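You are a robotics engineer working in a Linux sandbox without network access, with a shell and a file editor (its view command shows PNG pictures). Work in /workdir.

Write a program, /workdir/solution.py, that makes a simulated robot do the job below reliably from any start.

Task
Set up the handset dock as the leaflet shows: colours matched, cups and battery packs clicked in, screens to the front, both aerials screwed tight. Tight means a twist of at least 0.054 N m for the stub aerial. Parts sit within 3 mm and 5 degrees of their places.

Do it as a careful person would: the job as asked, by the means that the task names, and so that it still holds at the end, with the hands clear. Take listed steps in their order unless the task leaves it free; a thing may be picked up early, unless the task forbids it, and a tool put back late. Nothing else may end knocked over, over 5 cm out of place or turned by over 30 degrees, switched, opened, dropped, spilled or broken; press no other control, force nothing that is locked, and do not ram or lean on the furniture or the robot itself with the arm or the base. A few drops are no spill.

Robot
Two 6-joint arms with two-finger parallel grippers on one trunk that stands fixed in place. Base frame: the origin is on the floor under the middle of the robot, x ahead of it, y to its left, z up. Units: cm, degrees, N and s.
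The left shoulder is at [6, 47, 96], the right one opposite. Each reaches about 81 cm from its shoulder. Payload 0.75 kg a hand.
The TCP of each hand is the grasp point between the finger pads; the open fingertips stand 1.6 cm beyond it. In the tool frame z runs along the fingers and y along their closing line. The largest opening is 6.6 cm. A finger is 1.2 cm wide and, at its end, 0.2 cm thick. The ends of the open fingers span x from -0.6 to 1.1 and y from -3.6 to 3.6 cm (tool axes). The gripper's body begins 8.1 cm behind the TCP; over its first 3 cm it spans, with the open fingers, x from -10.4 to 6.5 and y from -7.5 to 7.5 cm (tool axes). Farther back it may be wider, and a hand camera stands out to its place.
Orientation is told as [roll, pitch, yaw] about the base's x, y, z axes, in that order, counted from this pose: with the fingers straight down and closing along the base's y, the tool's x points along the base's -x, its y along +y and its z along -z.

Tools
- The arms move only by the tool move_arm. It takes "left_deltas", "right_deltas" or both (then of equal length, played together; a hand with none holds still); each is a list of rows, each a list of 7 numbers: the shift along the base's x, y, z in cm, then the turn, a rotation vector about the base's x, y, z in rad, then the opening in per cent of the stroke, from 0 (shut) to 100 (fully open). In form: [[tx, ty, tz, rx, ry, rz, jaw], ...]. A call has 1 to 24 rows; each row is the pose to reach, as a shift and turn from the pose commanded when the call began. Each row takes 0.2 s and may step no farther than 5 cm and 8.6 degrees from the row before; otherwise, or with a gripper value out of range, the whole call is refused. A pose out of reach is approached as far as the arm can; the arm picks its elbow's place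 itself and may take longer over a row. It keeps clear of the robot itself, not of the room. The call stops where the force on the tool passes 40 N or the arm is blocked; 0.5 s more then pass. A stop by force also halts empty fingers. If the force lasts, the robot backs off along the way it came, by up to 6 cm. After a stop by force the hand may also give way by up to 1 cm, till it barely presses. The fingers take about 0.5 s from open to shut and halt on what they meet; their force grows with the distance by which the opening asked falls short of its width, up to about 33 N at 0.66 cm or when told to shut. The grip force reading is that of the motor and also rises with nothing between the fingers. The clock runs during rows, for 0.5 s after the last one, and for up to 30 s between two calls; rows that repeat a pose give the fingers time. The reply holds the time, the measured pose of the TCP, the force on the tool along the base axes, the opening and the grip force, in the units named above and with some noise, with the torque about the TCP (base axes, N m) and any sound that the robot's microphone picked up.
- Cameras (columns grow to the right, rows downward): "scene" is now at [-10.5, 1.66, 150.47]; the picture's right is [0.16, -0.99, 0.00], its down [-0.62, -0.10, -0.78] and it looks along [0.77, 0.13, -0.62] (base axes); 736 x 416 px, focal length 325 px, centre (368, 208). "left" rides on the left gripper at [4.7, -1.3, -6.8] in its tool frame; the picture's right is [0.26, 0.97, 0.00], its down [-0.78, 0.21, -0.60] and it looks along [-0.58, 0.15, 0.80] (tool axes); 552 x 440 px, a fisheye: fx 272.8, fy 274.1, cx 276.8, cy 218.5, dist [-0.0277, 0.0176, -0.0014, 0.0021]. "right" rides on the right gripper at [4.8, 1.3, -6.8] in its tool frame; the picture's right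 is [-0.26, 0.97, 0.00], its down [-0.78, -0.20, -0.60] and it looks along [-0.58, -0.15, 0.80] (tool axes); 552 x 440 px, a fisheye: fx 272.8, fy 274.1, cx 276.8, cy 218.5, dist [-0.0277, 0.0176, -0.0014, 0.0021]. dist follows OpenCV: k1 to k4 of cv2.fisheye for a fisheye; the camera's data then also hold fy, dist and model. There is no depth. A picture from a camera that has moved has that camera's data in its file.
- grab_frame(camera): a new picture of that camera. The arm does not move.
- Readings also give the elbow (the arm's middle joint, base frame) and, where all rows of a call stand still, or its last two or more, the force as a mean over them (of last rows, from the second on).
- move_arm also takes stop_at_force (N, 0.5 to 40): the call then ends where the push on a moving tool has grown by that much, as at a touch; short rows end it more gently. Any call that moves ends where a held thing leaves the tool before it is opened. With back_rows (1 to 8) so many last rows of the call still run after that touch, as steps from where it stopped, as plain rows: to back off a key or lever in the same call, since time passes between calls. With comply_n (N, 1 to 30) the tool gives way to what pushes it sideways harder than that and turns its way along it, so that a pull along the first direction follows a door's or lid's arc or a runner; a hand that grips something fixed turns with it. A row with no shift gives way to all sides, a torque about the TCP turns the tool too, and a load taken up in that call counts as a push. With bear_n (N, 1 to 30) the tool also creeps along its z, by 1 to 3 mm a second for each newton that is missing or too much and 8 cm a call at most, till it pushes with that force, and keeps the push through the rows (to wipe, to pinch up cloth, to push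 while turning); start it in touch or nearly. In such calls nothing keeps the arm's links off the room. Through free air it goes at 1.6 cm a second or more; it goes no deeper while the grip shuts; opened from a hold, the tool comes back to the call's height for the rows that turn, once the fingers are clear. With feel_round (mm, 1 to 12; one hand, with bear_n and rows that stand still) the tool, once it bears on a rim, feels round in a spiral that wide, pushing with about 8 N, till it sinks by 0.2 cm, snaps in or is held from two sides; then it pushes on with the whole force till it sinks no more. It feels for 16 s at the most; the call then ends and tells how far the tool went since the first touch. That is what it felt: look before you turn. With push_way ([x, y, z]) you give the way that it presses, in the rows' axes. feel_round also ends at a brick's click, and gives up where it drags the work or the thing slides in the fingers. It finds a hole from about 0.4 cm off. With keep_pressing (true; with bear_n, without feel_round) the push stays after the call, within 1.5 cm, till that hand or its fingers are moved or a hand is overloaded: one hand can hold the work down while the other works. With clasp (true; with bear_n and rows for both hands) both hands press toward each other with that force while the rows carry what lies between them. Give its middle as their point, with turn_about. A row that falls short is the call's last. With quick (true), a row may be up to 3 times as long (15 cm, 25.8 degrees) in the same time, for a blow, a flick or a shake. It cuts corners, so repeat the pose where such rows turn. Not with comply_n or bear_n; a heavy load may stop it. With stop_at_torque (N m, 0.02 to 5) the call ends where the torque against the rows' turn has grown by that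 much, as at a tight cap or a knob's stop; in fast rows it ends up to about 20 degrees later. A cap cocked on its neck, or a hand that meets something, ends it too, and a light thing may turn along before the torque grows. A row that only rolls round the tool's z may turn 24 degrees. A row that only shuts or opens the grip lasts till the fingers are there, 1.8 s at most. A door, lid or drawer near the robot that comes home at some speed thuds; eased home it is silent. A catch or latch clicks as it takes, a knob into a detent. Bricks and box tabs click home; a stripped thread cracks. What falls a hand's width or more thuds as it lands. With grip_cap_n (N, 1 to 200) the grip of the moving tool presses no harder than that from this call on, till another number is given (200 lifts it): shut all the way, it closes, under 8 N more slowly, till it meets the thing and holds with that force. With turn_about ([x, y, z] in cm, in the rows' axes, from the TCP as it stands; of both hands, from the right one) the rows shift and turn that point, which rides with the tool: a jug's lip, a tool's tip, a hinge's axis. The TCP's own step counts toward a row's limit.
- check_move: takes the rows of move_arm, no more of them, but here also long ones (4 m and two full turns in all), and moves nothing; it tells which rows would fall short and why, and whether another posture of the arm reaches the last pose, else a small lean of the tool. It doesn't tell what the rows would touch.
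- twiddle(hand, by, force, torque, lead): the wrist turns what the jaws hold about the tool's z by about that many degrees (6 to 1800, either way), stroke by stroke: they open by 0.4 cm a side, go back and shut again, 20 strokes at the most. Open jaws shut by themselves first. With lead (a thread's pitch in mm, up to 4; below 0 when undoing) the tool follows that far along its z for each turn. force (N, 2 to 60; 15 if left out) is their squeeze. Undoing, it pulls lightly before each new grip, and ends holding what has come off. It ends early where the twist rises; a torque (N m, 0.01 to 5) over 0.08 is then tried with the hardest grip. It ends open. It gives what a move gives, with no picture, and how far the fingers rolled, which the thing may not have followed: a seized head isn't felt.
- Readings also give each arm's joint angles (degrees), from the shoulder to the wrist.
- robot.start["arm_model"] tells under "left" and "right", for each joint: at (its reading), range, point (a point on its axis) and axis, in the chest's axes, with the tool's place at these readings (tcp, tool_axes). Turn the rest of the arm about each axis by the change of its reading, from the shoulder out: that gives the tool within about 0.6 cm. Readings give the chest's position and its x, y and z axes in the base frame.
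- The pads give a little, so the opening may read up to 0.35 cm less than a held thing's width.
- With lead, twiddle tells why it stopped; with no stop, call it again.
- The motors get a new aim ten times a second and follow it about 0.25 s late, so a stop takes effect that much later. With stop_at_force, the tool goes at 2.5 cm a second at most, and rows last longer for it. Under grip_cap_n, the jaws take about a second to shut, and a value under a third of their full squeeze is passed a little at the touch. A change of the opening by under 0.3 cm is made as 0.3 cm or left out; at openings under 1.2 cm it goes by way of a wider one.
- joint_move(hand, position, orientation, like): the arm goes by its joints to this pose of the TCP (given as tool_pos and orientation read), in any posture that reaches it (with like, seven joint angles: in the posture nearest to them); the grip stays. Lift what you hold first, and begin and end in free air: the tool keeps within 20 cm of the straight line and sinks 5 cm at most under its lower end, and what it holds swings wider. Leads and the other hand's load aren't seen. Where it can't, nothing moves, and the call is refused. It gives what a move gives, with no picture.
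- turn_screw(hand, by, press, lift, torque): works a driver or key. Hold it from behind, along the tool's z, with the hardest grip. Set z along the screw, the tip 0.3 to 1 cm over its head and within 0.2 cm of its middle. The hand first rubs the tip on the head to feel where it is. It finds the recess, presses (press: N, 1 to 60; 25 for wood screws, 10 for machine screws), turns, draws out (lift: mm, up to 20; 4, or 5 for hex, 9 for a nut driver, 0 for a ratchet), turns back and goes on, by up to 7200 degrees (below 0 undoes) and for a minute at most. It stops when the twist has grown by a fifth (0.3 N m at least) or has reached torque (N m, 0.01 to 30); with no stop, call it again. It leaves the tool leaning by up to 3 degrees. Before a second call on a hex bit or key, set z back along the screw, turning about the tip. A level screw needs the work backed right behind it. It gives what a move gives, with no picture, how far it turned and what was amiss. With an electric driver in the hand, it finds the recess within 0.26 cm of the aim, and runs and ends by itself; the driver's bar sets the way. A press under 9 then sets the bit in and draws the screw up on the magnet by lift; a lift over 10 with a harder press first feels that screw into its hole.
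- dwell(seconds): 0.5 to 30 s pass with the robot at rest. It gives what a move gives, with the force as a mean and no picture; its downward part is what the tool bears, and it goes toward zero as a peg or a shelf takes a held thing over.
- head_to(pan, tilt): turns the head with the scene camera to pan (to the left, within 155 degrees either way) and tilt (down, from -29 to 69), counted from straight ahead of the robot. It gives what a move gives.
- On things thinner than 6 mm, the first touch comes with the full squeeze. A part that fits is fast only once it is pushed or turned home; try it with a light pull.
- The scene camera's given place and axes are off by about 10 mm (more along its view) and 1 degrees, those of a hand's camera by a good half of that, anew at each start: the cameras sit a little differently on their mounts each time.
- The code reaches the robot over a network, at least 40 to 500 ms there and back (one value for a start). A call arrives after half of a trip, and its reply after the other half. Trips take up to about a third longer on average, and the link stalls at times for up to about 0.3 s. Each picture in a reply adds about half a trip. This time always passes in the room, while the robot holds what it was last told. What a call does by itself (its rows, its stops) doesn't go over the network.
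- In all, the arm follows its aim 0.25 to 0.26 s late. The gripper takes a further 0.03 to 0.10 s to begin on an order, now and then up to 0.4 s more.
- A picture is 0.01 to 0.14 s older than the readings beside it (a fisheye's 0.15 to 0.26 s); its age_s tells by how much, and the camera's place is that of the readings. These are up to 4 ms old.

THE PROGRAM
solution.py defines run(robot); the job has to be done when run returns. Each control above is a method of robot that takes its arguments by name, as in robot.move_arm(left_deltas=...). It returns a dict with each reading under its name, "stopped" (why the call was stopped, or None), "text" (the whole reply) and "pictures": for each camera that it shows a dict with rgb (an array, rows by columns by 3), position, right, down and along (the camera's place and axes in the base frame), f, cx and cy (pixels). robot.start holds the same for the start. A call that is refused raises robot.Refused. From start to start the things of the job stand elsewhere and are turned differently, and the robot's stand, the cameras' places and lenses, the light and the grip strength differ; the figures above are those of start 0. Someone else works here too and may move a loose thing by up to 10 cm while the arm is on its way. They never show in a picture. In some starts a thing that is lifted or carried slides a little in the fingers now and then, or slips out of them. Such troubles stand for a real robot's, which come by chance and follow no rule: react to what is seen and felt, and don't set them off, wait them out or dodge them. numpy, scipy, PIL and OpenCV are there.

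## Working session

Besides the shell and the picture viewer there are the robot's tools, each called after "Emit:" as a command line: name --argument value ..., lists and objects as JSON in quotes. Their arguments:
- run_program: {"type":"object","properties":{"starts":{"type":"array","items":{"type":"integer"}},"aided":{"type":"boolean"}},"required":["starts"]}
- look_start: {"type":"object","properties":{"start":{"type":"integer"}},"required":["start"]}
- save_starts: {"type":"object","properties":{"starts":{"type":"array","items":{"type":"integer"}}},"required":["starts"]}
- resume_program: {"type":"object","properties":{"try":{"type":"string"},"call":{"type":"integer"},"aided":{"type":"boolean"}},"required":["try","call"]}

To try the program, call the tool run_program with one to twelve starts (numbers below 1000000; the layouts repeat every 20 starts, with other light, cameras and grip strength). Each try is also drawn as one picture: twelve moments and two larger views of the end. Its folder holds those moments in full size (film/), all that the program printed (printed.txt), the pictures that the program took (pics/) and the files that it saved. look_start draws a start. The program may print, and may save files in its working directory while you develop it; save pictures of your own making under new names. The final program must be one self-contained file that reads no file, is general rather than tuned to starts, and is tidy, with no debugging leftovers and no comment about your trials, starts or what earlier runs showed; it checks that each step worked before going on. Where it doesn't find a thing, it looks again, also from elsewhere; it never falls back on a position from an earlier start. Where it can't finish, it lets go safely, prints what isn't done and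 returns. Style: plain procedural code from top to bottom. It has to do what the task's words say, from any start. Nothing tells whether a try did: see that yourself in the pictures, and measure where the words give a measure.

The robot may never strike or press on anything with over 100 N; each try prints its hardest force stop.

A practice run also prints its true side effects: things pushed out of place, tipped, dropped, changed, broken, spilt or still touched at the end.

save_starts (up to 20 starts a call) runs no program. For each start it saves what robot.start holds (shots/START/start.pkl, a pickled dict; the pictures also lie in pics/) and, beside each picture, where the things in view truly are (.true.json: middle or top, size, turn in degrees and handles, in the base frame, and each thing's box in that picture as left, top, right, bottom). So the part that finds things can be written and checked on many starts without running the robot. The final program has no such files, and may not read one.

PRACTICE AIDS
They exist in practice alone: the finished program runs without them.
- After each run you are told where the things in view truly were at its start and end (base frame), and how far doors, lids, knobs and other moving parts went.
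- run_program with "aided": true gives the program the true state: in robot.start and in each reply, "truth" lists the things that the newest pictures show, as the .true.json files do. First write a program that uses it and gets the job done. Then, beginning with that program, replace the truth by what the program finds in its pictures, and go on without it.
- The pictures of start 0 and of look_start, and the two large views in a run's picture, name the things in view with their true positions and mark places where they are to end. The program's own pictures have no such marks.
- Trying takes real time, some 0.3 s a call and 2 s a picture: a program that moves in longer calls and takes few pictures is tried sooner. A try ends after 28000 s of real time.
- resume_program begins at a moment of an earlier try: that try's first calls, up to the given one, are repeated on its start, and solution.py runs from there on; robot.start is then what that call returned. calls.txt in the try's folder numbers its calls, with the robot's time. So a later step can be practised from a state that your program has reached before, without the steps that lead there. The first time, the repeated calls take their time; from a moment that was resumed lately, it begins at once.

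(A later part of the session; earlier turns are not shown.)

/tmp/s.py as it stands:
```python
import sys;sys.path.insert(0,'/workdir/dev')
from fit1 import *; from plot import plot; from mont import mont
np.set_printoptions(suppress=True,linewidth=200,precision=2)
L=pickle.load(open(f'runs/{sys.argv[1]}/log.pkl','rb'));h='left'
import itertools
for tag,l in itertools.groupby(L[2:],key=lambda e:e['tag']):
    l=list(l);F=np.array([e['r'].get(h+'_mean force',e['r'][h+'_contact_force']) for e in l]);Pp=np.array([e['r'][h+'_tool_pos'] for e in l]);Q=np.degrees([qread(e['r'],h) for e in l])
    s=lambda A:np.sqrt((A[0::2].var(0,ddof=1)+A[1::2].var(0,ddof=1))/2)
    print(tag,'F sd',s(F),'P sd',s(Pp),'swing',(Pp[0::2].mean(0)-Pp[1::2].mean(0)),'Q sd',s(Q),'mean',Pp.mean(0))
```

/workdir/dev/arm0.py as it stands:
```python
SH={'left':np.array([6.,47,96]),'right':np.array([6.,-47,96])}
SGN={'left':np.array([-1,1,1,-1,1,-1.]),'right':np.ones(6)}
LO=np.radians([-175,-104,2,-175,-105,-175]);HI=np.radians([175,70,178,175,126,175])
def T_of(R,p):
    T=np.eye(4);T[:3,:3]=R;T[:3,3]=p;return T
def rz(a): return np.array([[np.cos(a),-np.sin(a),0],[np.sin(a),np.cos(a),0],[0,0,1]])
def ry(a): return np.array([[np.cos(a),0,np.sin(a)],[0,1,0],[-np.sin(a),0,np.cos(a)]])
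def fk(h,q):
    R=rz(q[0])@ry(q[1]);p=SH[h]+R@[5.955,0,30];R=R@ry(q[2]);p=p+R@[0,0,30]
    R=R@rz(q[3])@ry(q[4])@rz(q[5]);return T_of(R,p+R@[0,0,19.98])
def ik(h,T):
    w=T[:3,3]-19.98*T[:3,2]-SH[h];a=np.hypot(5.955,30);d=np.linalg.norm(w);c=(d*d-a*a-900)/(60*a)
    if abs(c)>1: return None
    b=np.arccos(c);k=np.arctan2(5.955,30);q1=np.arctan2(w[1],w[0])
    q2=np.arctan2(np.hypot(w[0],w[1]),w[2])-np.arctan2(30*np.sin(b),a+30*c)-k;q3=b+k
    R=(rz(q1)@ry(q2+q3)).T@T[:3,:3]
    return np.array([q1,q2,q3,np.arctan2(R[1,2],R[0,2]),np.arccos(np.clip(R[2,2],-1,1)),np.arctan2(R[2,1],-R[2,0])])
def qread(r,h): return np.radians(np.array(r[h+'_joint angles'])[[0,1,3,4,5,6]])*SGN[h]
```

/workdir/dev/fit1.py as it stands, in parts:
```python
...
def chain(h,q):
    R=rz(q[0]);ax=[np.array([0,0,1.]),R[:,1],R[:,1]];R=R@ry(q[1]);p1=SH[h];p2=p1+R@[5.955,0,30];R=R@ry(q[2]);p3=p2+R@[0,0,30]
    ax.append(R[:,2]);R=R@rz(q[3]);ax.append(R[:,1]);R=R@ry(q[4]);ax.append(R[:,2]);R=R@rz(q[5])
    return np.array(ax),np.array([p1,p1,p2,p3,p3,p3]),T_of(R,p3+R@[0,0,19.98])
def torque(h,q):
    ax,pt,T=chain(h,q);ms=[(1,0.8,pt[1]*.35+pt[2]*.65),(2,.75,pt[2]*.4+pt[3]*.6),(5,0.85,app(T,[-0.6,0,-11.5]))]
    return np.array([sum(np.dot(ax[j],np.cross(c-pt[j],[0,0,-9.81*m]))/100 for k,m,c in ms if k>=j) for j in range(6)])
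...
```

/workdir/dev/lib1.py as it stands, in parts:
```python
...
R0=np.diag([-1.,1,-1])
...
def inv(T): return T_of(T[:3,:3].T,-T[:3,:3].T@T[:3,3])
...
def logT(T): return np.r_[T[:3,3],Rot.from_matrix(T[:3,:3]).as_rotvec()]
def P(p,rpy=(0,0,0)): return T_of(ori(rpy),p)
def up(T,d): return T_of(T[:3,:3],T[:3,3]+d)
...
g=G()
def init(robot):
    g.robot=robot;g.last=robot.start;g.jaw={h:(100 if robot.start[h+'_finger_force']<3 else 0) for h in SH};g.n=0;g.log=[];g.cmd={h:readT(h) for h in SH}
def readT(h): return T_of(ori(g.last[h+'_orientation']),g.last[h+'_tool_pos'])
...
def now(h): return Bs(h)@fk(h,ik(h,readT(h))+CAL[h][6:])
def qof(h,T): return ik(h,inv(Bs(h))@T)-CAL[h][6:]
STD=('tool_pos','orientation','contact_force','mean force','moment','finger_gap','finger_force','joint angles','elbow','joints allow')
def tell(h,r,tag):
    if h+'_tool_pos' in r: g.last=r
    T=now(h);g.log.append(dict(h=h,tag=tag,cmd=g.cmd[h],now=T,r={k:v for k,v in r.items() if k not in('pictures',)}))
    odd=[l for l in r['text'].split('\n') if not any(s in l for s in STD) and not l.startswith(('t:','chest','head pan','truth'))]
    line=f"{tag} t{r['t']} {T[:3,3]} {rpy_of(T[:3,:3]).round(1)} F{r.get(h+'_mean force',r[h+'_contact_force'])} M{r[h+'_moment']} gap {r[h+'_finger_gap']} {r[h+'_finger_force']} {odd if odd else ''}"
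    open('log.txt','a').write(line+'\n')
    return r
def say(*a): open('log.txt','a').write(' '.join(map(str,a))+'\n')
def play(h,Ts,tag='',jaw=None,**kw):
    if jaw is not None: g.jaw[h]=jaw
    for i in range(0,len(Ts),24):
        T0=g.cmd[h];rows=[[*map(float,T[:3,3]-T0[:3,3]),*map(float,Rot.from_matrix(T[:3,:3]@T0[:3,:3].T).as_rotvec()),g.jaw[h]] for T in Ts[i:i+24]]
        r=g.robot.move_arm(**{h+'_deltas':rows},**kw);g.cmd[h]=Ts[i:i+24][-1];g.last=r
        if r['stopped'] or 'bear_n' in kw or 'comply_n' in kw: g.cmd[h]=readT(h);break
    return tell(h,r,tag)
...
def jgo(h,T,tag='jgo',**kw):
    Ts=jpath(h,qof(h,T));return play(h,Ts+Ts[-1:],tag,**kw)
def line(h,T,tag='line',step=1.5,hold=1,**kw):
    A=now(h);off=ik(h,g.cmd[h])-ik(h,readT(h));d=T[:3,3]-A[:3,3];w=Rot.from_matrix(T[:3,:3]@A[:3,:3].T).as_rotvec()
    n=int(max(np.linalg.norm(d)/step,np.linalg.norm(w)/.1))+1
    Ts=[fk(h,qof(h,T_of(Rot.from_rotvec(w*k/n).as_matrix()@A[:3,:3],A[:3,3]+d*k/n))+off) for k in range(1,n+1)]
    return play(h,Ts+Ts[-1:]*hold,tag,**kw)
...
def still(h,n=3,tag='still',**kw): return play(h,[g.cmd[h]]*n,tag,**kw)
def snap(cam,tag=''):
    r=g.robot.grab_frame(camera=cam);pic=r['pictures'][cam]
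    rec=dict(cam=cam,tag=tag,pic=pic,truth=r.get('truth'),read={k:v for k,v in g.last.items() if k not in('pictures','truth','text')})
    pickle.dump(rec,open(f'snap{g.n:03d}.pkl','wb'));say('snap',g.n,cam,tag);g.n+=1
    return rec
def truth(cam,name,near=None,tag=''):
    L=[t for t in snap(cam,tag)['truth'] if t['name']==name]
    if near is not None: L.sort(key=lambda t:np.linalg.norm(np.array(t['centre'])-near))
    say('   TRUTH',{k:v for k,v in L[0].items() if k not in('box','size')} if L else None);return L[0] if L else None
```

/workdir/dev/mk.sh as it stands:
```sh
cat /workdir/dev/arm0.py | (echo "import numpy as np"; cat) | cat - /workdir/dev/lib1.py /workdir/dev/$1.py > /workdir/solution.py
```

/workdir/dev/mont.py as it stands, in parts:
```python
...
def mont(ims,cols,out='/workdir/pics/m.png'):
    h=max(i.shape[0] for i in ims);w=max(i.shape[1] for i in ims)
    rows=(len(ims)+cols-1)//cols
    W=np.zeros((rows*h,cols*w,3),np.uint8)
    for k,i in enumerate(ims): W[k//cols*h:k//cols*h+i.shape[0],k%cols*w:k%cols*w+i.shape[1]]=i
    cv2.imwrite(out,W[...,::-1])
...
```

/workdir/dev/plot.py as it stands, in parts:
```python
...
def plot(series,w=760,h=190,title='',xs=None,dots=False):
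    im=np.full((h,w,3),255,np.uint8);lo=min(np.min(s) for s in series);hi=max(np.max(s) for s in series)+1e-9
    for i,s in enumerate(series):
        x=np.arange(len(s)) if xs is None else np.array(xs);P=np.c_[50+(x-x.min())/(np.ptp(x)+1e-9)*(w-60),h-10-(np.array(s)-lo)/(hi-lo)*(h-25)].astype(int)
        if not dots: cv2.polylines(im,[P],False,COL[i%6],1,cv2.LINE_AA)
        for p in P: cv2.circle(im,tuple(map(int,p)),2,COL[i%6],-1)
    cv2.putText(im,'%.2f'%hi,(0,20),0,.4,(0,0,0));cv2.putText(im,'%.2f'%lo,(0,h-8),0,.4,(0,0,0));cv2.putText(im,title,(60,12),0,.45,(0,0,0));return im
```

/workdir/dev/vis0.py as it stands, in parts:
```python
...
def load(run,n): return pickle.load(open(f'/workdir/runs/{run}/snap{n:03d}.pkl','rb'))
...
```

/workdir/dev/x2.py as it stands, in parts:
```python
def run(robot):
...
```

Emit:
run_program --starts '[10]'

```text
start 10: the program ran to its end; ended at 355 s after 162 calls; force stops 0; side effects: none; picture: runs/009_start10/film.png
truly, at the start (base frame, cm): blue handset middle [49.0, 36.5, 76.9], turned -88.0 degrees; blue stylus middle [36.2, -29.9, 81.0], turned -90.0 degrees; green handset middle [49.0, 45.0, 76.9], turned -92.0 degrees; green stylus middle [36.2, -18.9, 81.0], turned -90.0 degrees; yellow handset middle [49.0, 28.0, 76.9], turned -89.0 degrees; yellow stylus middle [36.2, -24.4, 81.0], turned -90.0 degrees; blue cup middle [53.0, -29.0, 77.7], turned -86.0 degrees; battery pack middle [34.5, 31.0, 76.5], turned -93.0 degrees; green cup middle [53.0, -18.5, 77.7], turned -93.0 degrees; battery pack middle [34.5, 23.0, 76.5], turned -88.0 degrees; yellow cup middle [44.5, -24.5, 77.7], turned -88.0 degrees; battery pack middle [34.5, 15.0, 76.5], turned -86.0 degrees; stub aerial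 middle [43.5, -16.5, 80.2], turned -90.0 degrees; stub aerial middle [43.5, -32.5, 80.2], turned -90.0 degrees; charging dock middle [46.5, 6.0, 77.6], turned -90.0 degrees; dock board middle [43.0, 6.0, 76.4], turned -90.0 degrees
truly, at the end (base frame, cm): blue handset middle [49.0, 36.5, 76.9], turned -88.0 degrees; blue stylus middle [36.2, -29.9, 81.0], turned -90.0 degrees; green handset middle [49.0, 45.0, 76.9], turned -92.0 degrees; green stylus middle [36.2, -18.9, 81.0], turned -90.0 degrees; yellow handset middle [49.0, 28.0, 76.9], turned -89.0 degrees; yellow stylus middle [36.2, -24.4, 81.0], turned -90.0 degrees; blue cup middle [53.0, -29.0, 77.7], turned -86.0 degrees; battery pack middle [34.5, 31.0, 76.5], turned -93.0 degrees; green cup middle [53.0, -18.5, 77.7], turned -93.0 degrees; battery pack middle [34.5, 23.0, 76.5], turned -88.0 degrees; yellow cup middle [44.5, -24.5, 77.7], turned -88.0 degrees; battery pack middle [34.5, 15.0, 76.5], turned -86.0 degrees; stub aerial middle [43.5, -16.5, 80.2], turned -90.0 degrees; stub aerial middle [43.5, -32.5, 80.2], turned -90.0 degrees; left drawer of the table middle [44.8, 36.0, 65.5], slid to 0.0 (shut 0.0, open 31.0); charging dock middle [46.5, 6.0, 77.6], turned -90.0 degrees
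truly, parts that move: left drawer of the table slides from 0 (shut) to 310 (open) mm: 0 at the start, 0 to 0 on the way, 0 at the end
```

```bash
cd /workdir && python3 /tmp/s.py 009_start10
```

```text
still F sd [0.07 0.06 0.12] P sd [0. 0. 0.] swing [0. 0. 0.] Q sd [0. 0. 0. 0. 0. 0.] mean [47.54 29.76 88.52]
0.001,1,3 F sd [0.14 0.13 0.21] P sd [0.   0.01 0.  ] swing [ 0. -0.  0.] Q sd [0. 0. 0. 0. 0. 0.] mean [47.54 29.77 88.51]
0.01,1,3 F sd [1.6  0.84 0.62] P sd [0.02 0.04 0.12] swing [-0.   -0.02  0.06] Q sd [0.   0.15 0.   0.11 0.05 0.  ] mean [47.51 29.81 88.03]
0.03,1,3 F sd [0.28 0.28 0.42] P sd [0.01 0.   0.  ] swing [0. 0. 0.] Q sd [0. 0. 0. 0. 0. 0.] mean [47.53 29.86 87.94]
0.1,1,3 F sd [1.71 0.74 0.29] P sd [0.02 0.01 0.  ] swing [0. 0. 0.] Q sd [0.   0.   0.   0.   0.04 0.  ] mean [47.56 29.84 87.94]
0.1,1,0 F sd [1.9  0.86 0.54] P sd [0.04 0.03 0.05] swing [0.   0.   0.02] Q sd [0.   0.05 0.1  0.   0.08 0.  ] mean [47.56 29.84 87.91]
0.1,10,3 F sd [1.5  0.64 0.26] P sd [0.02 0.01 0.  ] swing [0. 0. 0.] Q sd [0.   0.   0.   0.   0.07 0.  ] mean [47.62 29.8  87.87]
0.3,1,3 F sd [2.   0.82 0.34] P sd [0.02 0.01 0.02] swing [ 0.01 -0.   -0.01] Q sd [0.   0.   0.   0.   0.08 0.  ] mean [47.64 29.79 87.88]
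0.3,10,3 F sd [1.7  0.73 0.44] P sd [0.03 0.03 0.01] swing [ 0.03 -0.01  0.01] Q sd [0.05 0.   0.   0.   0.09 0.  ] mean [47.62 29.82 87.89]
1,1,3 F sd [0.98 0.54 0.38] P sd [0.11 0.09 0.09] swing [ 0.19  0.41 -0.01] Q sd [0.15 0.   0.19 0.   0.09 0.13] mean [47.55 30.22 87.64]
1,10,3 F sd [0.74 0.42 0.42] P sd [0.03 0.05 0.06] swing [ 0.13  0.32 -0.07] Q sd [0.06 0.   0.1  0.   0.1  0.05] mean [47.63 30.27 87.72]
dither0.3 F sd [4.11 2.04 1.27] P sd [0.16 0.17 0.28] swing [ 0.01 -0.01  0.29] Q sd [0.25 0.38 0.24 0.13 0.16 0.23] mean [47.51 29.83 87.58]
dither0.6 F sd [4.14 1.8  1.11] P sd [0.17 0.16 0.29] swing [ 0.01 -0.04  0.01] Q sd [0.23 0.39 0.27 0.15 0.12 0.14] mean [47.52 29.8  87.62]
dither1.0 F sd [3.42 1.55 0.56] P sd [0.11 0.09 0.13] swing [0.15 0.02 0.11] Q sd [0.1  0.25 0.26 0.09 0.19 0.15] mean [47.49 29.73 87.66]
```

```bash
cd /workdir && cat > /tmp/s.py <<'E'
import sys;sys.path.insert(0,'/workdir/dev')
from fit1 import *; from plot import plot; from mont import mont
L=pickle.load(open('runs/009_start10/log.pkl','rb'))[2:];h='left'
def ori(rpy): return Rot.from_euler('xyz',rpy,degrees=True).as_matrix()@np.diag([-1.,1,-1])
q0=ik(h,L[0]['cmd']);C=np.degrees([ik(h,e['cmd'])-q0 for e in L]);Q=np.degrees([qread(e['r'],h)-q0 for e in L])
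tq=[]
for e in L:
    ax,pt,T=chain(h,qread(e['r'],h));F=np.array(e['r'].get(h+'_mean force',e['r'][h+'_contact_force']));M=np.array(e['r'][h+'_moment'])
    tq.append([-(ax[k]@(M+np.cross(T[:3,3]-pt[k],F)/100)) for k in range(6)])
tq=np.array(tq)
mont([plot([C[:,j],Q[:,j],tq[:,j]*[1,1,1,2,2,2][j]],w=1700,h=230,title=f'J{j+1} cmd red, read blue, torque green') for j in range(6)],1)
E
python3 /tmp/s.py
```

```text
(no output)
```

View /workdir/pics/m.png

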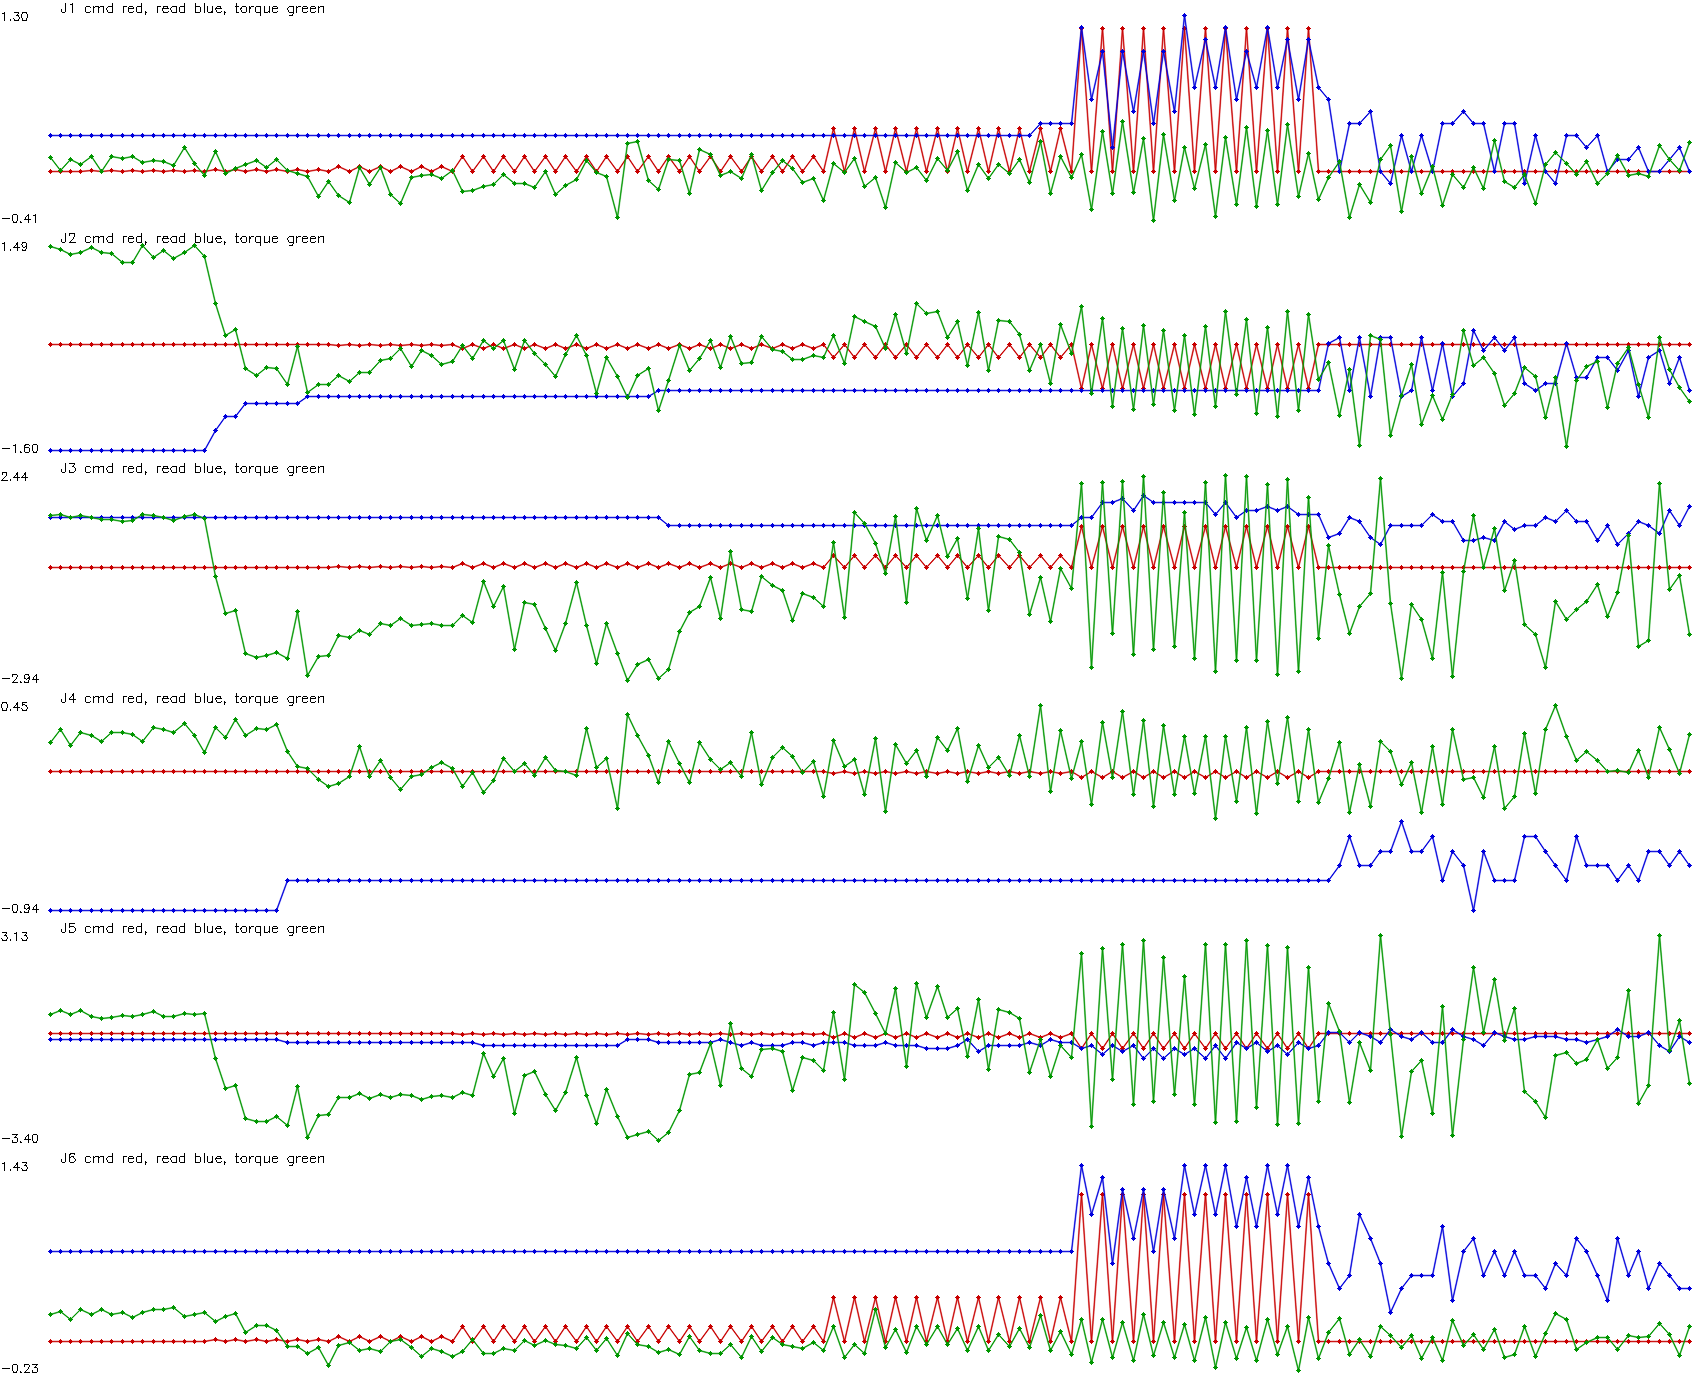

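```bash
cd /workdir && cat > /tmp/s.py <<'E'
import sys;sys.path.insert(0,'/workdir/dev')
from fit1 import *; from plot import plot; from mont import mont
np.set_printoptions(suppress=True,linewidth=200,precision=2)
def ori(rpy): return Rot.from_euler('xyz',rpy,degrees=True).as_matrix()@np.diag([-1.,1,-1])
def jac(h,q):
    ax,pt,T=chain(h,q);return np.c_[np.cross(ax,T[:3,3]-pt)/100,ax].T
for run in('009_start10','007_start10','006_start10','008_start10'):
  for h in SH:
    L=[e for e in pickle.load(open(f'runs/{run}/log.pkl','rb')) if e['h']==h] if run[:3]!='008' else []
    if len(L)<20: continue
    A=[];Y=[]
    for e in L:
        q=qread(e['r'],h);c=e['q'] if 'q' in e else ik(h,e['cmd']);Ji=np.linalg.inv(jac(h,q)).T
        tau=torque(h,q)
        A.append(np.c_[-Ji*(c-q),-Ji*tau]);Y.append(np.r_[e['r'].get(h+'_mean force',e['r'][h+'_contact_force']),e['r'][h+'_moment']])
    A=np.array(A);Y=np.array(Y)
    for nm,dA,dY in(('abs',A,Y),('diff',np.diff(A,axis=0)[:,:,:6],np.diff(Y,axis=0))):
        X=dA[:,:3].reshape(-1,dA.shape[2]);y=dY[:,:3].ravel();k=np.linalg.solve(X.T@X+np.eye(X.shape[1])*1e-4,X.T@y)
        print(run,h,nm,k,'res',(y-X@k).reshape(-1,3).std(0),'of',dY[:,:3].std(0),'M pred sd',(dA[:,3:]@k).std(0),'M sd',dY[:,3:].std(0),'corr',[np.corrcoef((dA[:,3:]@k)[:,i],dY[:,3+i])[0,1].round(2) for i in range(3)])
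E
python3 /tmp/s.py
```

```text
009_start10 left abs [ 24.36  18.63 108.16  36.76   8.64  18.67   0.    -0.98  -1.46  93.42 -99.78 -89.63] res [2.88 1.37 0.8 ] of [3.94 1.96 1.31] M pred sd [0.36 0.72 0.09] M sd [0.05 0.07 0.06] corr [np.float64(0.12), np.float64(0.4), np.float64(0.55)]
009_start10 left diff [ 57.46 114.94 112.86  10.96 -78.57  -9.74] res [2.26 1.01 0.67] of [5.53 2.92 0.98] M pred sd [0.47 0.91 0.04] M sd [0.06 0.09 0.09] corr [np.float64(0.44), np.float64(0.52), np.float64(-0.54)]
007_start10 left abs [  25.43   81.62   48.97 -134.4   -62.21  -23.12    0.     -0.06    0.27    2.37   11.61    1.9 ] res [2.61 2.78 1.24] of [3.71 4.52 1.55] M pred sd [0.42 0.87 0.45] M sd [0.06 0.06 0.06] corr [np.float64(0.15), np.float64(0.21), np.float64(0.03)]
007_start10 left diff [  70.79  -12.81   63.56 -241.08 -155.81   67.71] res [2.74 2.84 1.62] of [3.21 3.84 1.07] M pred sd [0.55 1.   0.56] M sd [0.08 0.08 0.07] corr [np.float64(0.5), np.float64(0.4), np.float64(0.24)]
006_start10 left abs [  40.85  106.55   17.33   32.31 -121.24  -23.97    0.      0.61    0.72    7.6    -3.45    5.29] res [3.83 4.57 2.5 ] of [5.84 7.16 1.7 ] M pred sd [1.25 1.04 0.66] M sd [0.06 0.07 0.1 ] corr [np.float64(0.11), np.float64(-0.01), np.float64(-0.24)]
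006_start10 left diff [  30.23   54.9    31.87   26.38 -156.88  -36.71] res [5.15 6.46 3.86] of [7.86 9.8  2.17] M pred sd [1.78 1.42 1.1 ] M sd [0.09 0.1  0.15] corr [np.float64(0.12), np.float64(-0.11), np.float64(-0.44)]
006_start10 right abs [  31.65   77.63  -11.18 -103.6   -25.52  -37.15    0.      0.28    0.31   -5.7     1.58  -22.33] res [3.66 5.26 2.54] of [4.73 6.98 1.46] M pred sd [0.99 0.95 0.53] M sd [0.09 0.07 0.07] corr [np.float64(0.2), np.float64(-0.13), np.float64(-0.47)]
006_start10 right diff [  53.6    60.44    7.31  106.94  -79.11 -103.41] res [5.68 7.76 4.68] of [ 7.37 11.68  1.9 ] M pred sd [2.28 1.33 1.16] M sd [0.13 0.1  0.11] corr [np.float64(0.26), np.float64(0.21), np.float64(-0.65)]
```

```bash
cd /workdir && cat >> dev/lib1.py <<'E'
PLAY=np.radians([.28,.8,.45,.2,.2,.3]);DEAD=np.radians([.05,.08,.08,.15,.12,.2])
g.mid={h:np.radians([0,.6,-.9,0,.3,0]) for h in SH}
def nudge(h,T,tag='  nudge',push=None,n=1,hold=0,gain=1):
    q0=ik(h,readT(h));c0=ik(h,g.cmd[h]);q=qof(h,T);e=q-q0;s=np.sign(e)*(np.abs(e)>DEAD)
    c=q0+e*gain*np.abs(s)+g.mid[h]+PLAY*s
    if push is not None: c=c+qof(h,up(T,push))-q
    Ts=[fk(h,c0+(c-c0)*(k+1)/n) for k in range(n)]
    r=play(h,Ts+Ts[-1:]*hold,tag);g.log[-1]['T']=T
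    q1=ik(h,readT(h));moved=np.abs(q1-q0)>np.radians([.06,.06,.08,.2,.2,.2])
    if push is None:
        lo=c-q1-PLAY;hi=c-q1+PLAY;m=np.clip(g.mid[h],lo,hi)
        g.mid[h]=np.where(moved,m*.4+.6*np.where(q1>q0,lo,hi),m)
        g.mid[h]+=np.where(~moved,s*np.minimum(np.abs(e),.002)*.3,0)
    return r
def servo(h,T,tol=.08,n=12):
    for i in range(n):
        if np.linalg.norm(now(h)[:3,3]-T[:3,3])<tol and np.abs(qof(h,T)-ik(h,readT(h))).max()<.015: break
        nudge(h,T,'  servo')
E
cat > dev/x3.py <<'E'
def run(robot):
    init(robot);rng=np.random.default_rng(0)
    jgo('right',P([32,-38,104]));jgo('left',P([32,38,104]))
    for h,p,o in(('left',[48,30,88],[0,0,0]),('left',[36,12,84],[0,0,0]),('left',[56.5,2,87],[-50,0,90]),('right',[45,-22,92],[0,0,90]),('right',[55,-6,87],[0,-50,0])):
        T=P(p,o)
        if h=='left' and o[0]: T=T_of(Rot.from_euler('x',-50,degrees=True).as_matrix()@ori([0,0,-90]),p)
        jgo(h,T)
        for k in range(3):
            for i in range(6): nudge(h,T,'hold')
            for i in range(6): T=up(T,[0,0,-.3]);nudge(h,T,'down')
            T=up(T,[*rng.normal(0,.5,2),1.8]);nudge(h,T,'jump',n=3)
        jgo(h,P([32,38*SGN[h][0]*-1,104]))
    pickle.dump(g.log,open('log.pkl','wb'))
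E
sh dev/mk.sh x3; cat > /tmp/s.py <<'E'
import sys;sys.path.insert(0,'/workdir/dev')
from fit1 import *; from plot import plot; from mont import mont
np.set_printoptions(suppress=True,linewidth=200,precision=2)
def ori(rpy): return Rot.from_euler('xyz',rpy,degrees=True).as_matrix()@np.diag([-1.,1,-1])
L=pickle.load(open(f'runs/{sys.argv[1]}/log.pkl','rb'));seg=[[]]
for e in L:
    if 'T' in e: seg[-1].append(e)
    elif seg[-1]: seg.append([])
ims=[]
for l in seg[:-1]:
    h=l[0]['h'];E=np.array([e['now'][:3,3]-e['T'][:3,3] for e in l])
    Q=np.degrees([ik(h,T_of(ori(e['r'][h+'_orientation']),e['r'][h+'_tool_pos'])) for e in l]);C=np.degrees([ik(h,e['cmd']) for e in l]);dq=np.diff(Q,axis=0);o=(C-Q)[1:]
    print(h,Q[0],'rms hold',np.sqrt((E[[i for i in range(len(l)) if i%13 in(3,4,5)]]**2).mean(0)),'down',np.sqrt((E[[i for i in range(len(l)) if 6<=i%13<12]]**2).mean(0)))
    for j in range(6):
        a=o[dq[:,j]>.1,j];b=o[dq[:,j]<-.1,j]
        if len(a) and len(b): print('   J',j+1,'mid %.2f play %.2f sd %.2f %.2f'%((a.mean()+b.mean())/2,(a.mean()-b.mean())/2,a.std(),b.std()),len(a),len(b))
    ims.append(plot(list(np.clip(E.T,-.8,.8))+[E[:,0]*0],w=900,h=250,title='x red y blue z green'))
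mont(ims,2)
E
```

```text
(no output)
```

Emit:
run_program --starts '[10]'

```text
start 10: the program ran to its end; ended at 210 s after 207 calls; force stops 0; side effects: none; picture: runs/010_start10/film.png
truly, at the start (base frame, cm): blue handset middle [49.0, 36.5, 76.9], turned -88.0 degrees; blue stylus middle [36.2, -29.9, 81.0], turned -90.0 degrees; green handset middle [49.0, 45.0, 76.9], turned -92.0 degrees; green stylus middle [36.2, -18.9, 81.0], turned -90.0 degrees; yellow handset middle [49.0, 28.0, 76.9], turned -89.0 degrees; yellow stylus middle [36.2, -24.4, 81.0], turned -90.0 degrees; blue cup middle [53.0, -29.0, 77.7], turned -86.0 degrees; battery pack middle [34.5, 31.0, 76.5], turned -93.0 degrees; green cup middle [53.0, -18.5, 77.7], turned -93.0 degrees; battery pack middle [34.5, 23.0, 76.5], turned -88.0 degrees; yellow cup middle [44.5, -24.5, 77.7], turned -88.0 degrees; battery pack middle [34.5, 15.0, 76.5], turned -86.0 degrees; stub aerial middle [43.5, -16.5, 80.2], turned -90.0 degrees; stub aerial middle [43.5, -32.5, 80.2], turned -90.0 degrees; charging dock middle [46.5, 6.0, 77.6], turned -90.0 degrees; dock board middle [43.0, 6.0, 76.4], turned -90.0 degrees
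truly, at the end (base frame, cm): blue handset middle [49.0, 36.5, 76.9], turned -88.0 degrees; blue stylus middle [36.2, -29.9, 81.0], turned -90.0 degrees; green handset middle [49.0, 45.0, 76.9], turned -92.0 degrees; green stylus middle [36.2, -18.9, 81.0], turned -90.0 degrees; yellow handset middle [49.0, 28.0, 76.9], turned -89.0 degrees; yellow stylus middle [36.2, -24.4, 81.0], turned -90.0 degrees; blue cup middle [53.0, -29.0, 77.7], turned -86.0 degrees; battery pack middle [34.5, 31.0, 76.5], turned -93.0 degrees; green cup middle [53.0, -18.5, 77.7], turned -93.0 degrees; battery pack middle [34.5, 23.0, 76.5], turned -88.0 degrees; yellow cup middle [44.5, -24.5, 77.7], turned -88.0 degrees; battery pack middle [34.5, 15.0, 76.5], turned -86.0 degrees; stub aerial middle [43.5, -16.5, 80.2], turned -90.0 degrees; stub aerial middle [43.5, -32.5, 80.2], turned -90.0 degrees; teal t-shirt middle [37.1, -53.6, 78.7], its own corners (two of the hem, then the upper outer ends) [[37.0, -61.6, 75.2], [36.0, -54.2, 75.1], [46.4, -48.7, 75.1], [28.8, -59.0, 75.1]], the middle of its top edge [38.4, -45.2, 75.5], 19% lying open; washcloth middle [58.0, -49.8, 77.2], its own corners [[56.9, -54.6, 75.3], [64.1, -45.8, 75.3], [54.6, -47.7, 78.9], [48.7, -56.8, 75.3]], 28% lying open
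truly, parts that move: left drawer of the table slides from 0 (shut) to 310 (open) mm: 0 at the start, 0 to 0 on the way, 0 at the end; right drawer of the table slides from 0 (shut) to 310 (open) mm: 0 at the start, 0 to 0 on the way, 0 at the end
```

```bash
cd /workdir && python3 /tmp/s.py 010_start10; grep -c reach runs/010_start10/log.txt
```

```text
left [-23.25  24.65  91.9    2.2   61.87 -28.19] rms hold [0.14 0.1  0.14] down [0.1  0.05 0.14]
   J 1 mid -0.24 play 0.31 sd 0.00 0.04 3 4
   J 2 mid 0.29 play 0.73 sd 0.12 0.12 20 8
   J 3 mid -0.96 play 0.35 sd 0.19 0.43 14 8
   J 4 mid 0.60 play 0.05 sd 0.19 0.16 9 8
   J 5 mid 0.23 play -0.01 sd 0.20 0.23 12 22
   J 6 mid -0.64 play 0.13 sd 0.27 0.24 9 9
left [-51.37  29.46  91.49   3.    56.74 -56.86] rms hold [0.08 0.08 0.07] down [0.12 0.11 0.15]
   J 1 mid 0.05 play 0.26 sd 0.04 0.09 3 5
   J 2 mid 0.46 play 0.73 sd 0.16 0.28 18 8
   J 3 mid -1.32 play 0.40 sd 0.24 0.23 12 8
   J 4 mid -0.10 play 0.08 sd 0.15 0.10 9 9
   J 5 mid 0.46 play -0.03 sd 0.14 0.23 9 20
   J 6 mid 0.06 play 0.15 sd 0.21 0.25 6 9
left [-31.3   60.06  40.95 -47.86  57.89  73.22] rms hold [0.09 0.06 0.63] down [0.12 0.06 0.49]
   J 2 mid -1.25 play 0.78 sd 0.65 0.74 12 17
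   J 3 mid 0.25 play 0.35 sd 0.81 0.62 20 12
   J 4 mid 0.36 play 0.06 sd 0.16 0.29 8 18
   J 5 mid -1.82 play 0.03 sd 0.25 0.33 12 22
   J 6 mid 0.05 play 0.19 sd 0.40 0.37 25 9
right [ 30.4   24.28  82.18   4.93  75.25 -59.83] rms hold [0.05 0.12 0.07] down [0.1  0.07 0.2 ]
   J 1 mid 0.58 play 0.34 sd 0.09 0.07 8 2
   J 2 mid -0.92 play 0.79 sd 0.15 0.16 15 9
   J 3 mid 1.03 play 0.25 sd 0.27 0.38 21 10
   J 4 mid -1.34 play 0.06 sd 0.12 0.14 6 9
   J 5 mid -2.21 play 0.03 sd 0.20 0.23 7 27
   J 6 mid 0.95 play 0.19 sd 0.20 0.25 7 7
right [ 49.42  44.99  71.54 -55.36  40.95  85.74] rms hold [0.05 0.09 0.13] down [0.07 0.08 0.31]
   J 1 mid 0.08 play 0.38 sd 0.00 0.05 1 2
   J 2 mid -0.26 play 0.97 sd 0.25 0.17 15 7
   J 3 mid -1.67 play 0.43 sd 0.47 0.32 14 14
   J 4 mid 0.66 play 0.08 sd 0.30 0.33 15 21
   J 5 mid 1.09 play 0.07 sd 0.25 0.22 13 15
   J 6 mid -0.50 play 0.08 sd 0.38 0.40 23 11
0
```

View /workdir/pics/m.png

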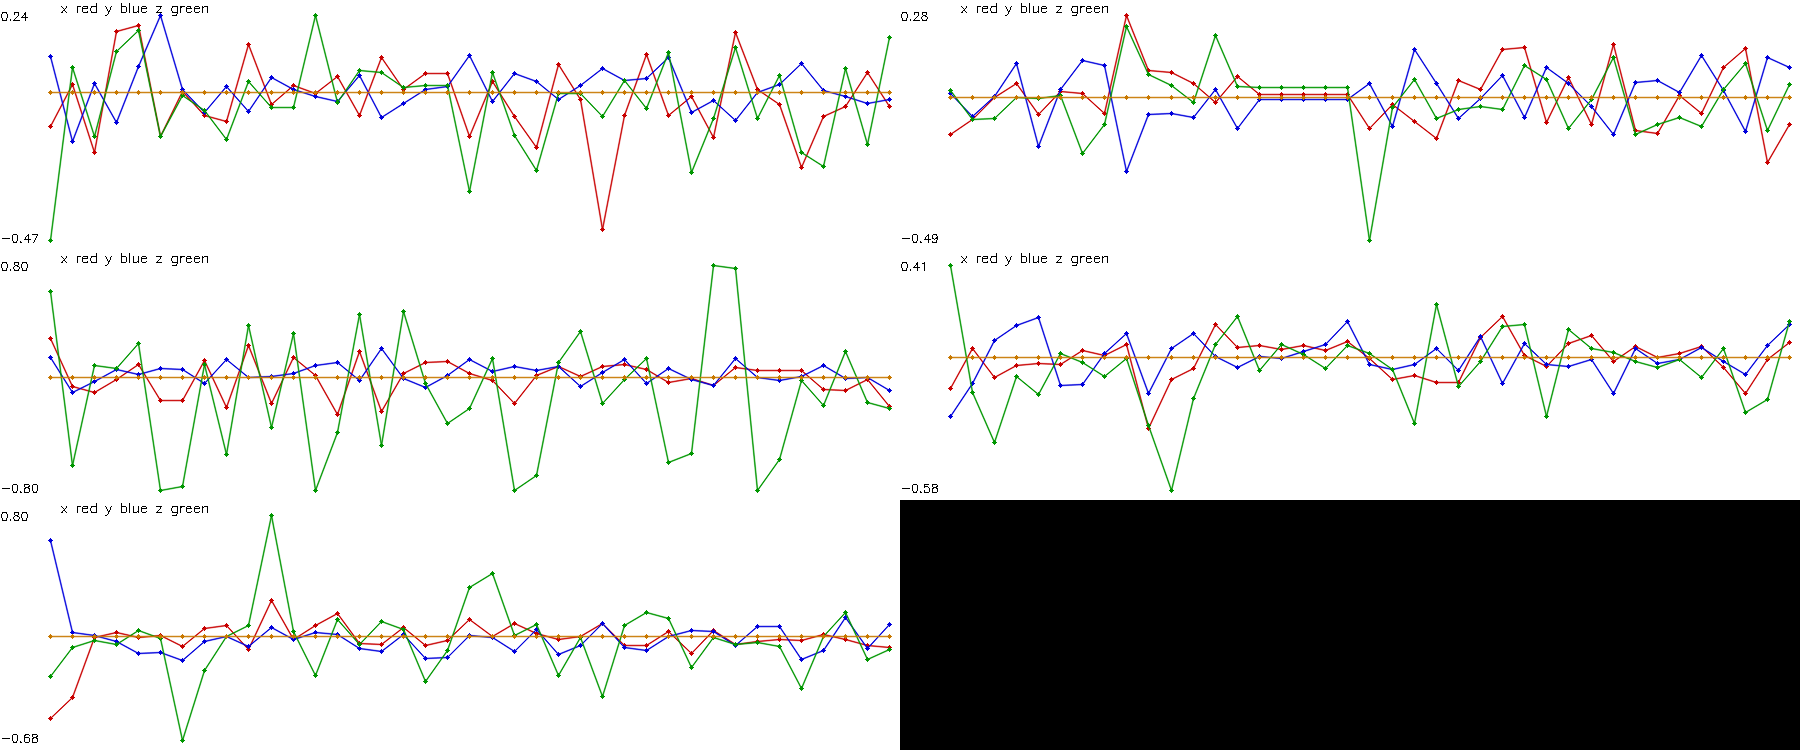

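```bash
cd /workdir && python3 - <<'E'
s=open('dev/lib1.py').read()
s=s.replace("PLAY=np.radians([.28,.8,.45,.2,.2,.3])","PLAY=np.radians([.28,.7,.3,.05,.03,.15])").replace("m*.4+.6*np.where(q1>q0,lo,hi)","m*.6+.4*np.where(q1>q0,lo,hi)").replace("np.radians([0,.6,-.9,0,.3,0])","np.radians([0,.2,-.7,0,0,0])")
s=s.replace("odd=[l for l in r['text'].split('\\n') if not any(s in l for s in STD) and not l.startswith(('t:','chest','head pan','truth'))]","odd=[l for l in r['text'].split('\\n') if not any(s in l for s in STD) and not l.startswith(('t:','chest','head pan','truth','stops so far'))]")
s+='''
def sync(h):
    r=play(h,[up(g.cmd[h],[0,0,.5*k]) for k in range(1,7)],'sync',stop_at_force=.5);return r['stopped']
def part(h,hold,W,tag): 
    E=inv(W)@now(h)@hold;say('      ',tag,'part err',E[:3,3],np.degrees(logT(E)[3:]).round(1))
def reach(h,T,lift=6):
    jgo(h,up(T,[0,0,lift]));servo(h,up(T,[0,0,lift]),.2,3)
    for z in np.arange(lift-1.5,.5,-1.5): nudge(h,up(T,[0,0,z]),'  servo',n=2)
    nudge(h,up(T,[0,0,.4]),'  servo');servo(h,T,.1,6)
def take(h,T,jaw,name,W,lift=6,**kw):
    g.jaw[h]=jaw;reach(h,T);still(h,4,'shut',jaw=0,**kw);G=now(h);hold=inv(G)@W[0];line(h,up(G,[0,0,lift]));t=truth(h,name,now(h)[:3,3])
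    y=hold[:3,:3].T@[0,1,0];k=np.abs(y).argmax();a=np.eye(3)[k]*np.sign(y[k]);hold[:3,:3]=hold[:3,:3]@Rot.from_rotvec(np.cross(a,y)).as_matrix()
    hold[:3,3]=(inv(now(h))@[*t['centre'],1])[:3]-hold[:3,:3]@[0,0,W[1]];say('hold',logT(hold));return hold
def corner(h,hold,W,half,depth,sg,tilt=(7,5),d=.3,push=.5):
    c=np.array([sg[0]*half[0],sg[1]*half[1],0]);hi=inv(hold)
    def pose(k,off,z):
        R=Rot.from_rotvec(np.radians([-sg[1]*tilt[1]*k,sg[0]*tilt[0]*k,0])).as_matrix()
        return W@T_of(R,c-R@c+[sg[0]*off,sg[1]*off,z])@hi
    A=pose(1,-d,depth+.4);jgo(h,up(A,[0,0,4]));servo(h,up(A,[0,0,3]),.2,3);nudge(h,up(A,[0,0,1.5]),'  servo',n=2);nudge(h,up(A,[0,0,.6]),'  servo');servo(h,A,.12,8)
    def rep(tag): 
        E=inv(W)@now(h)@hold;say('      ',tag,'corner',(E@[*c,1])[:3]-c,np.degrees(logT(E)[3:]).round(1),'F',g.last[h+'_contact_force'])
    rep('hover');Z=np.zeros(3);dn=W[:3,:3]@[0,0,-push];sd=W[:3,:3]@[sg[0]*push,sg[1]*push,0]
    for z in (.1,-.2,-.45): nudge(h,pose(1,-d,depth+z),'  servo',push=Z);rep('down')
    nudge(h,pose(1,-d,depth-.5),'  servo',push=dn*.5);rep('touch')
    nudge(h,pose(1,.1,depth-.55),'  servo',push=dn*.5+sd*.5,n=2);rep('slide')
    nudge(h,pose(1,.1,depth-.6),'  servo',push=dn*.6+sd,n=2);rep('slide')
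    for k in (.6,.3,0): nudge(h,pose(k,.1,0),'  servo',push=dn+sd,n=3);rep('untilt')
    nudge(h,pose(0,0,0),'  servo',push=dn,n=2);rep('relax')
def press(h,hold,W,steps):
    for p in steps:
        E=inv(W)@now(h)@hold;nudge(h,W@T_of(np.eye(3),[E[0,3],E[1,3],0])@inv(hold),f'press{p}',push=W[:3,:3]@[0,0,-p],n=2,hold=3);part(h,hold,W,'press')
def leave(h,jaw,lift=7):
    T=now(h);nudge(h,T,'unload',push=np.zeros(3),n=3);still(h,3,'open',jaw=jaw);line(h,up(T,[0,0,lift]))
'''
open('dev/lib1.py','w').write(s)
E
cat > dev/x4.py <<'E'
def Z(d,p): return T_of(rz(np.radians(d)),p)
def run(robot):
    init(robot);h='left'
    for k in SH: say(sync(k))
    jgo('right',P([32,-38,104]));jgo(h,P([32,30,100]))
    for k,(py,yaw,hy,hyaw) in enumerate(((31,-3,36.5,2),(15,4,45,-2))):
        hold=take(h,P([34.5,py,78.35],[0,0,yaw]),80,'battery pack',(Z(yaw,[34.5,py,75.6]),.9))
        W=Z(hyaw,[49,hy,77.3])@Z(0,[.7,0,0])
        corner(h,hold,W,(3,1.77),.9,(1,1),(5,7));truth(h,'battery pack',now(h)[:3,3])
        if k==0:
            press(h,hold,W,(1,1.5,2,2.5,3,3.5));truth(h,'battery pack',now(h)[:3,3])
        leave(h,80);truth(h,'battery pack',W[:3,3]);say([t for t in pickle.load(open(f'snap{g.n-1:03d}.pkl','rb'))['truth'] if 'handset' in t['name']])
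    g.jaw[h]=100;reach(h,P([47,45.1,78.2],[0,0,-2]));still(h,4,'shut',jaw=0);line(h,up(now(h),[0,0,8]));truth(h,'battery pack',now(h)[:3,3])
    for a in (30,60,75,90,105):
        jgo(h,T_of(Rot.from_euler('x',a,degrees=True).as_matrix()@R0,[40,42,88]));truth(h,'battery pack',now(h)[:3,3])
    h='right'
    hold=take(h,P([44.5,-24.5,79.8],[0,0,92-180]),85,'yellow cup',(Z(2,[44.5,-24.5,75.6]),2.1),12)
    W=Z(0,[46.5,-3,75.6+2.22]);corner(h,hold,W,(1.9,3.1),.7,(1,1));truth(h,'yellow cup')
    press(h,hold,W,(1,1.5,2,2.5,3,3.5));truth(h,'yellow cup');leave(h,85,10);truth(h,'yellow cup')
    pickle.dump(g.log,open('log.pkl','wb'))
    # stylus
    jgo(h,P([36,-19,96]))
    hold=take(h,P([36.2,-18.9,83.5],[0,0,90]),40,'green stylus',(Z(0,[36.2,-18.9,76]),5),7)
    snap('scene');W=Z(0,[46.5-3.6,2,78.52]);T=W@inv(hold);reach(h,up(T,[0,0,.4]),4);truth(h,'green stylus')
    for z in (.1,-.2,-.5,-1,-1.5,-2,-2.5,-3): nudge(h,up(T,[0,0,z]),'sty',push=np.zeros(3));part(h,hold,W,z)
    truth(h,'green stylus');leave(h,40);truth(h,'green stylus')
    # aerial
    jgo(h,P([43.5,-16.5,96]))
    hold=take(h,P([43.5,-16.5,82.],[0,0,0]),40,'stub aerial',(Z(0,[43.5,-16.5,75.6]),4.6),7)
    W=Z(0,[50.92,-8.8,78.52+1.05]);T=W@inv(hold);reach(h,up(T,[0,0,.4]),3);truth(h,'stub aerial',W[:3,3])
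    for z in (.1,-.2,-.5,-.8,-1.1): nudge(h,up(T,[0,0,z]),'aer',push=np.zeros(3));part(h,hold,W,z)
    truth(h,'stub aerial',W[:3,3]);pickle.dump(g.log,open('log.pkl','wb'))
    for k in range(4):
        tell(h,robot.twiddle(hand=h,by=360,force=8,lead=1.),'twiddle');truth(h,'stub aerial',W[:3,3])
    pickle.dump(g.log,open('log.pkl','wb'))
E
sh dev/mk.sh x4; cat > dev/lg.sh <<'E'
grep -v '^snap' /workdir/runs/$1/log.txt | sed -e "s/'name': //g; s/'foot_top_z'/ft/g" | awk '/servo/&&!/\[.[a-z]/{s=$0;n++;next}{if(n>1){print n"x" s};n=0;print}' | cut -c1-${2:-330}
E
```

```text
(no output)
```

Emit:
run_program --starts '[10]' --aided true

```text
start 10: the program crashed; ended at 138 s after 130 calls; force stops 1, the hardest at 40 N; side effects: dock unit green is still touched; dock cup yellow is still touched; picture: runs/011_start10/film.png
truly, at the start (base frame, cm): blue handset middle [49.0, 36.5, 76.9], turned -88.0 degrees; blue stylus middle [36.2, -29.9, 81.0], turned -90.0 degrees; green handset middle [49.0, 45.0, 76.9], turned -92.0 degrees; green stylus middle [36.2, -18.9, 81.0], turned -90.0 degrees; yellow handset middle [49.0, 28.0, 76.9], turned -89.0 degrees; yellow stylus middle [36.2, -24.4, 81.0], turned -90.0 degrees; blue cup middle [53.0, -29.0, 77.7], turned -86.0 degrees; battery pack middle [34.5, 31.0, 76.5], turned -93.0 degrees; green cup middle [53.0, -18.5, 77.7], turned -93.0 degrees; battery pack middle [34.5, 23.0, 76.5], turned -88.0 degrees; yellow cup middle [44.5, -24.5, 77.7], turned -88.0 degrees; battery pack middle [34.5, 15.0, 76.5], turned -86.0 degrees; stub aerial middle [43.5, -16.5, 80.2], turned -90.0 degrees; stub aerial middle [43.5, -32.5, 80.2], turned -90.0 degrees; charging dock middle [46.5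, 6.0, 77.6], turned -90.0 degrees; dock board middle [43.0, 6.0, 76.4], turned -90.0 degrees
truly, at the end (base frame, cm): blue handset middle [54.8, 36.2, 76.9], turned -88.0 degrees; blue stylus middle [36.3, -29.9, 81.0], turned -91.0 degrees; green handset middle [43.3, 43.1, 88.6], turned 92.0 degrees; green stylus middle [36.3, -18.9, 81.0], turned -91.0 degrees; yellow handset middle [49.0, 28.0, 76.9], turned -89.0 degrees; yellow stylus middle [36.3, -24.4, 81.0], turned -91.0 degrees; blue cup middle [53.0, -29.0, 77.7], turned -86.0 degrees; battery pack middle [55.5, 36.2, 78.2], turned -88.0 degrees; green cup middle [53.0, -18.5, 77.7], turned -93.0 degrees; battery pack middle [34.5, 23.0, 76.5], turned -88.0 degrees; yellow cup middle [42.8, -24.5, 89.1], turned -88.0 degrees; battery pack middle [43.9, 41.4, 88.1], turned 92.0 degrees; stub aerial middle [43.5, -16.5, 80.2], turned -90.0 degrees; stub aerial middle [43.5, -32.5, 80.2], turned -90.0 degrees; left drawer of the table middle [44.8, 36.0, 65.5], slid to 0.0 (shut 0.0, open 31.0); right drawer of the table middle [44.8, -24.0, 65.5], slid to 0.0 (shut 0.0, open 31.0)
truly, parts that move: left drawer of the table slides from 0 (shut) to 310 (open) mm: 0 at the start, 0 to 0 on the way, 0 at the end; right drawer of the table slides from 0 (shut) to 310 (open) mm: 0 at the start, 0 to 0 on the way, 0 at the end
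Traceback (most recent call last):
  File "solution.py", line 152, in run
    W=Z(0,[46.5,-3,75.6+2.22]);corner(h,hold,W,(1.9,3.1),.7,(1,1));truth(h,'yellow cup')
                               ~~~~~~^^^^^^^^^^^^^^^^^^^^^^^^^^^^^
  File "solution.py", line 120, in corner
    A=pose(1,-d,depth+.4);jgo(h,up(A,[0,0,4]));servo(h,up(A,[0,0,3]),.2,3);nudge(h,up(A,[0,0,1.5]),'  servo',n=2);nudge(h,up(A,[0,0,.6]),'  servo');servo(h,A,.12,8)
                          ~~~^^^^^^^^^^^^^^^^^
  File "solution.py", line 63, in jgo
    Ts=jpath(h,qof(h,T));return play(h,Ts+Ts[-1:],tag,**kw)
               ~~~^^^^^
  File "solution.py", line 39, in qof
    def qof(h,T): return ik(h,inv(Bs(h))@T)-CAL[h][6:]
                         ~~~~~~~~~~~~~~~~~~^~~~~~~~~~~
TypeError: unsupported operand type(s) for -: 'NoneType' and 'float'
```

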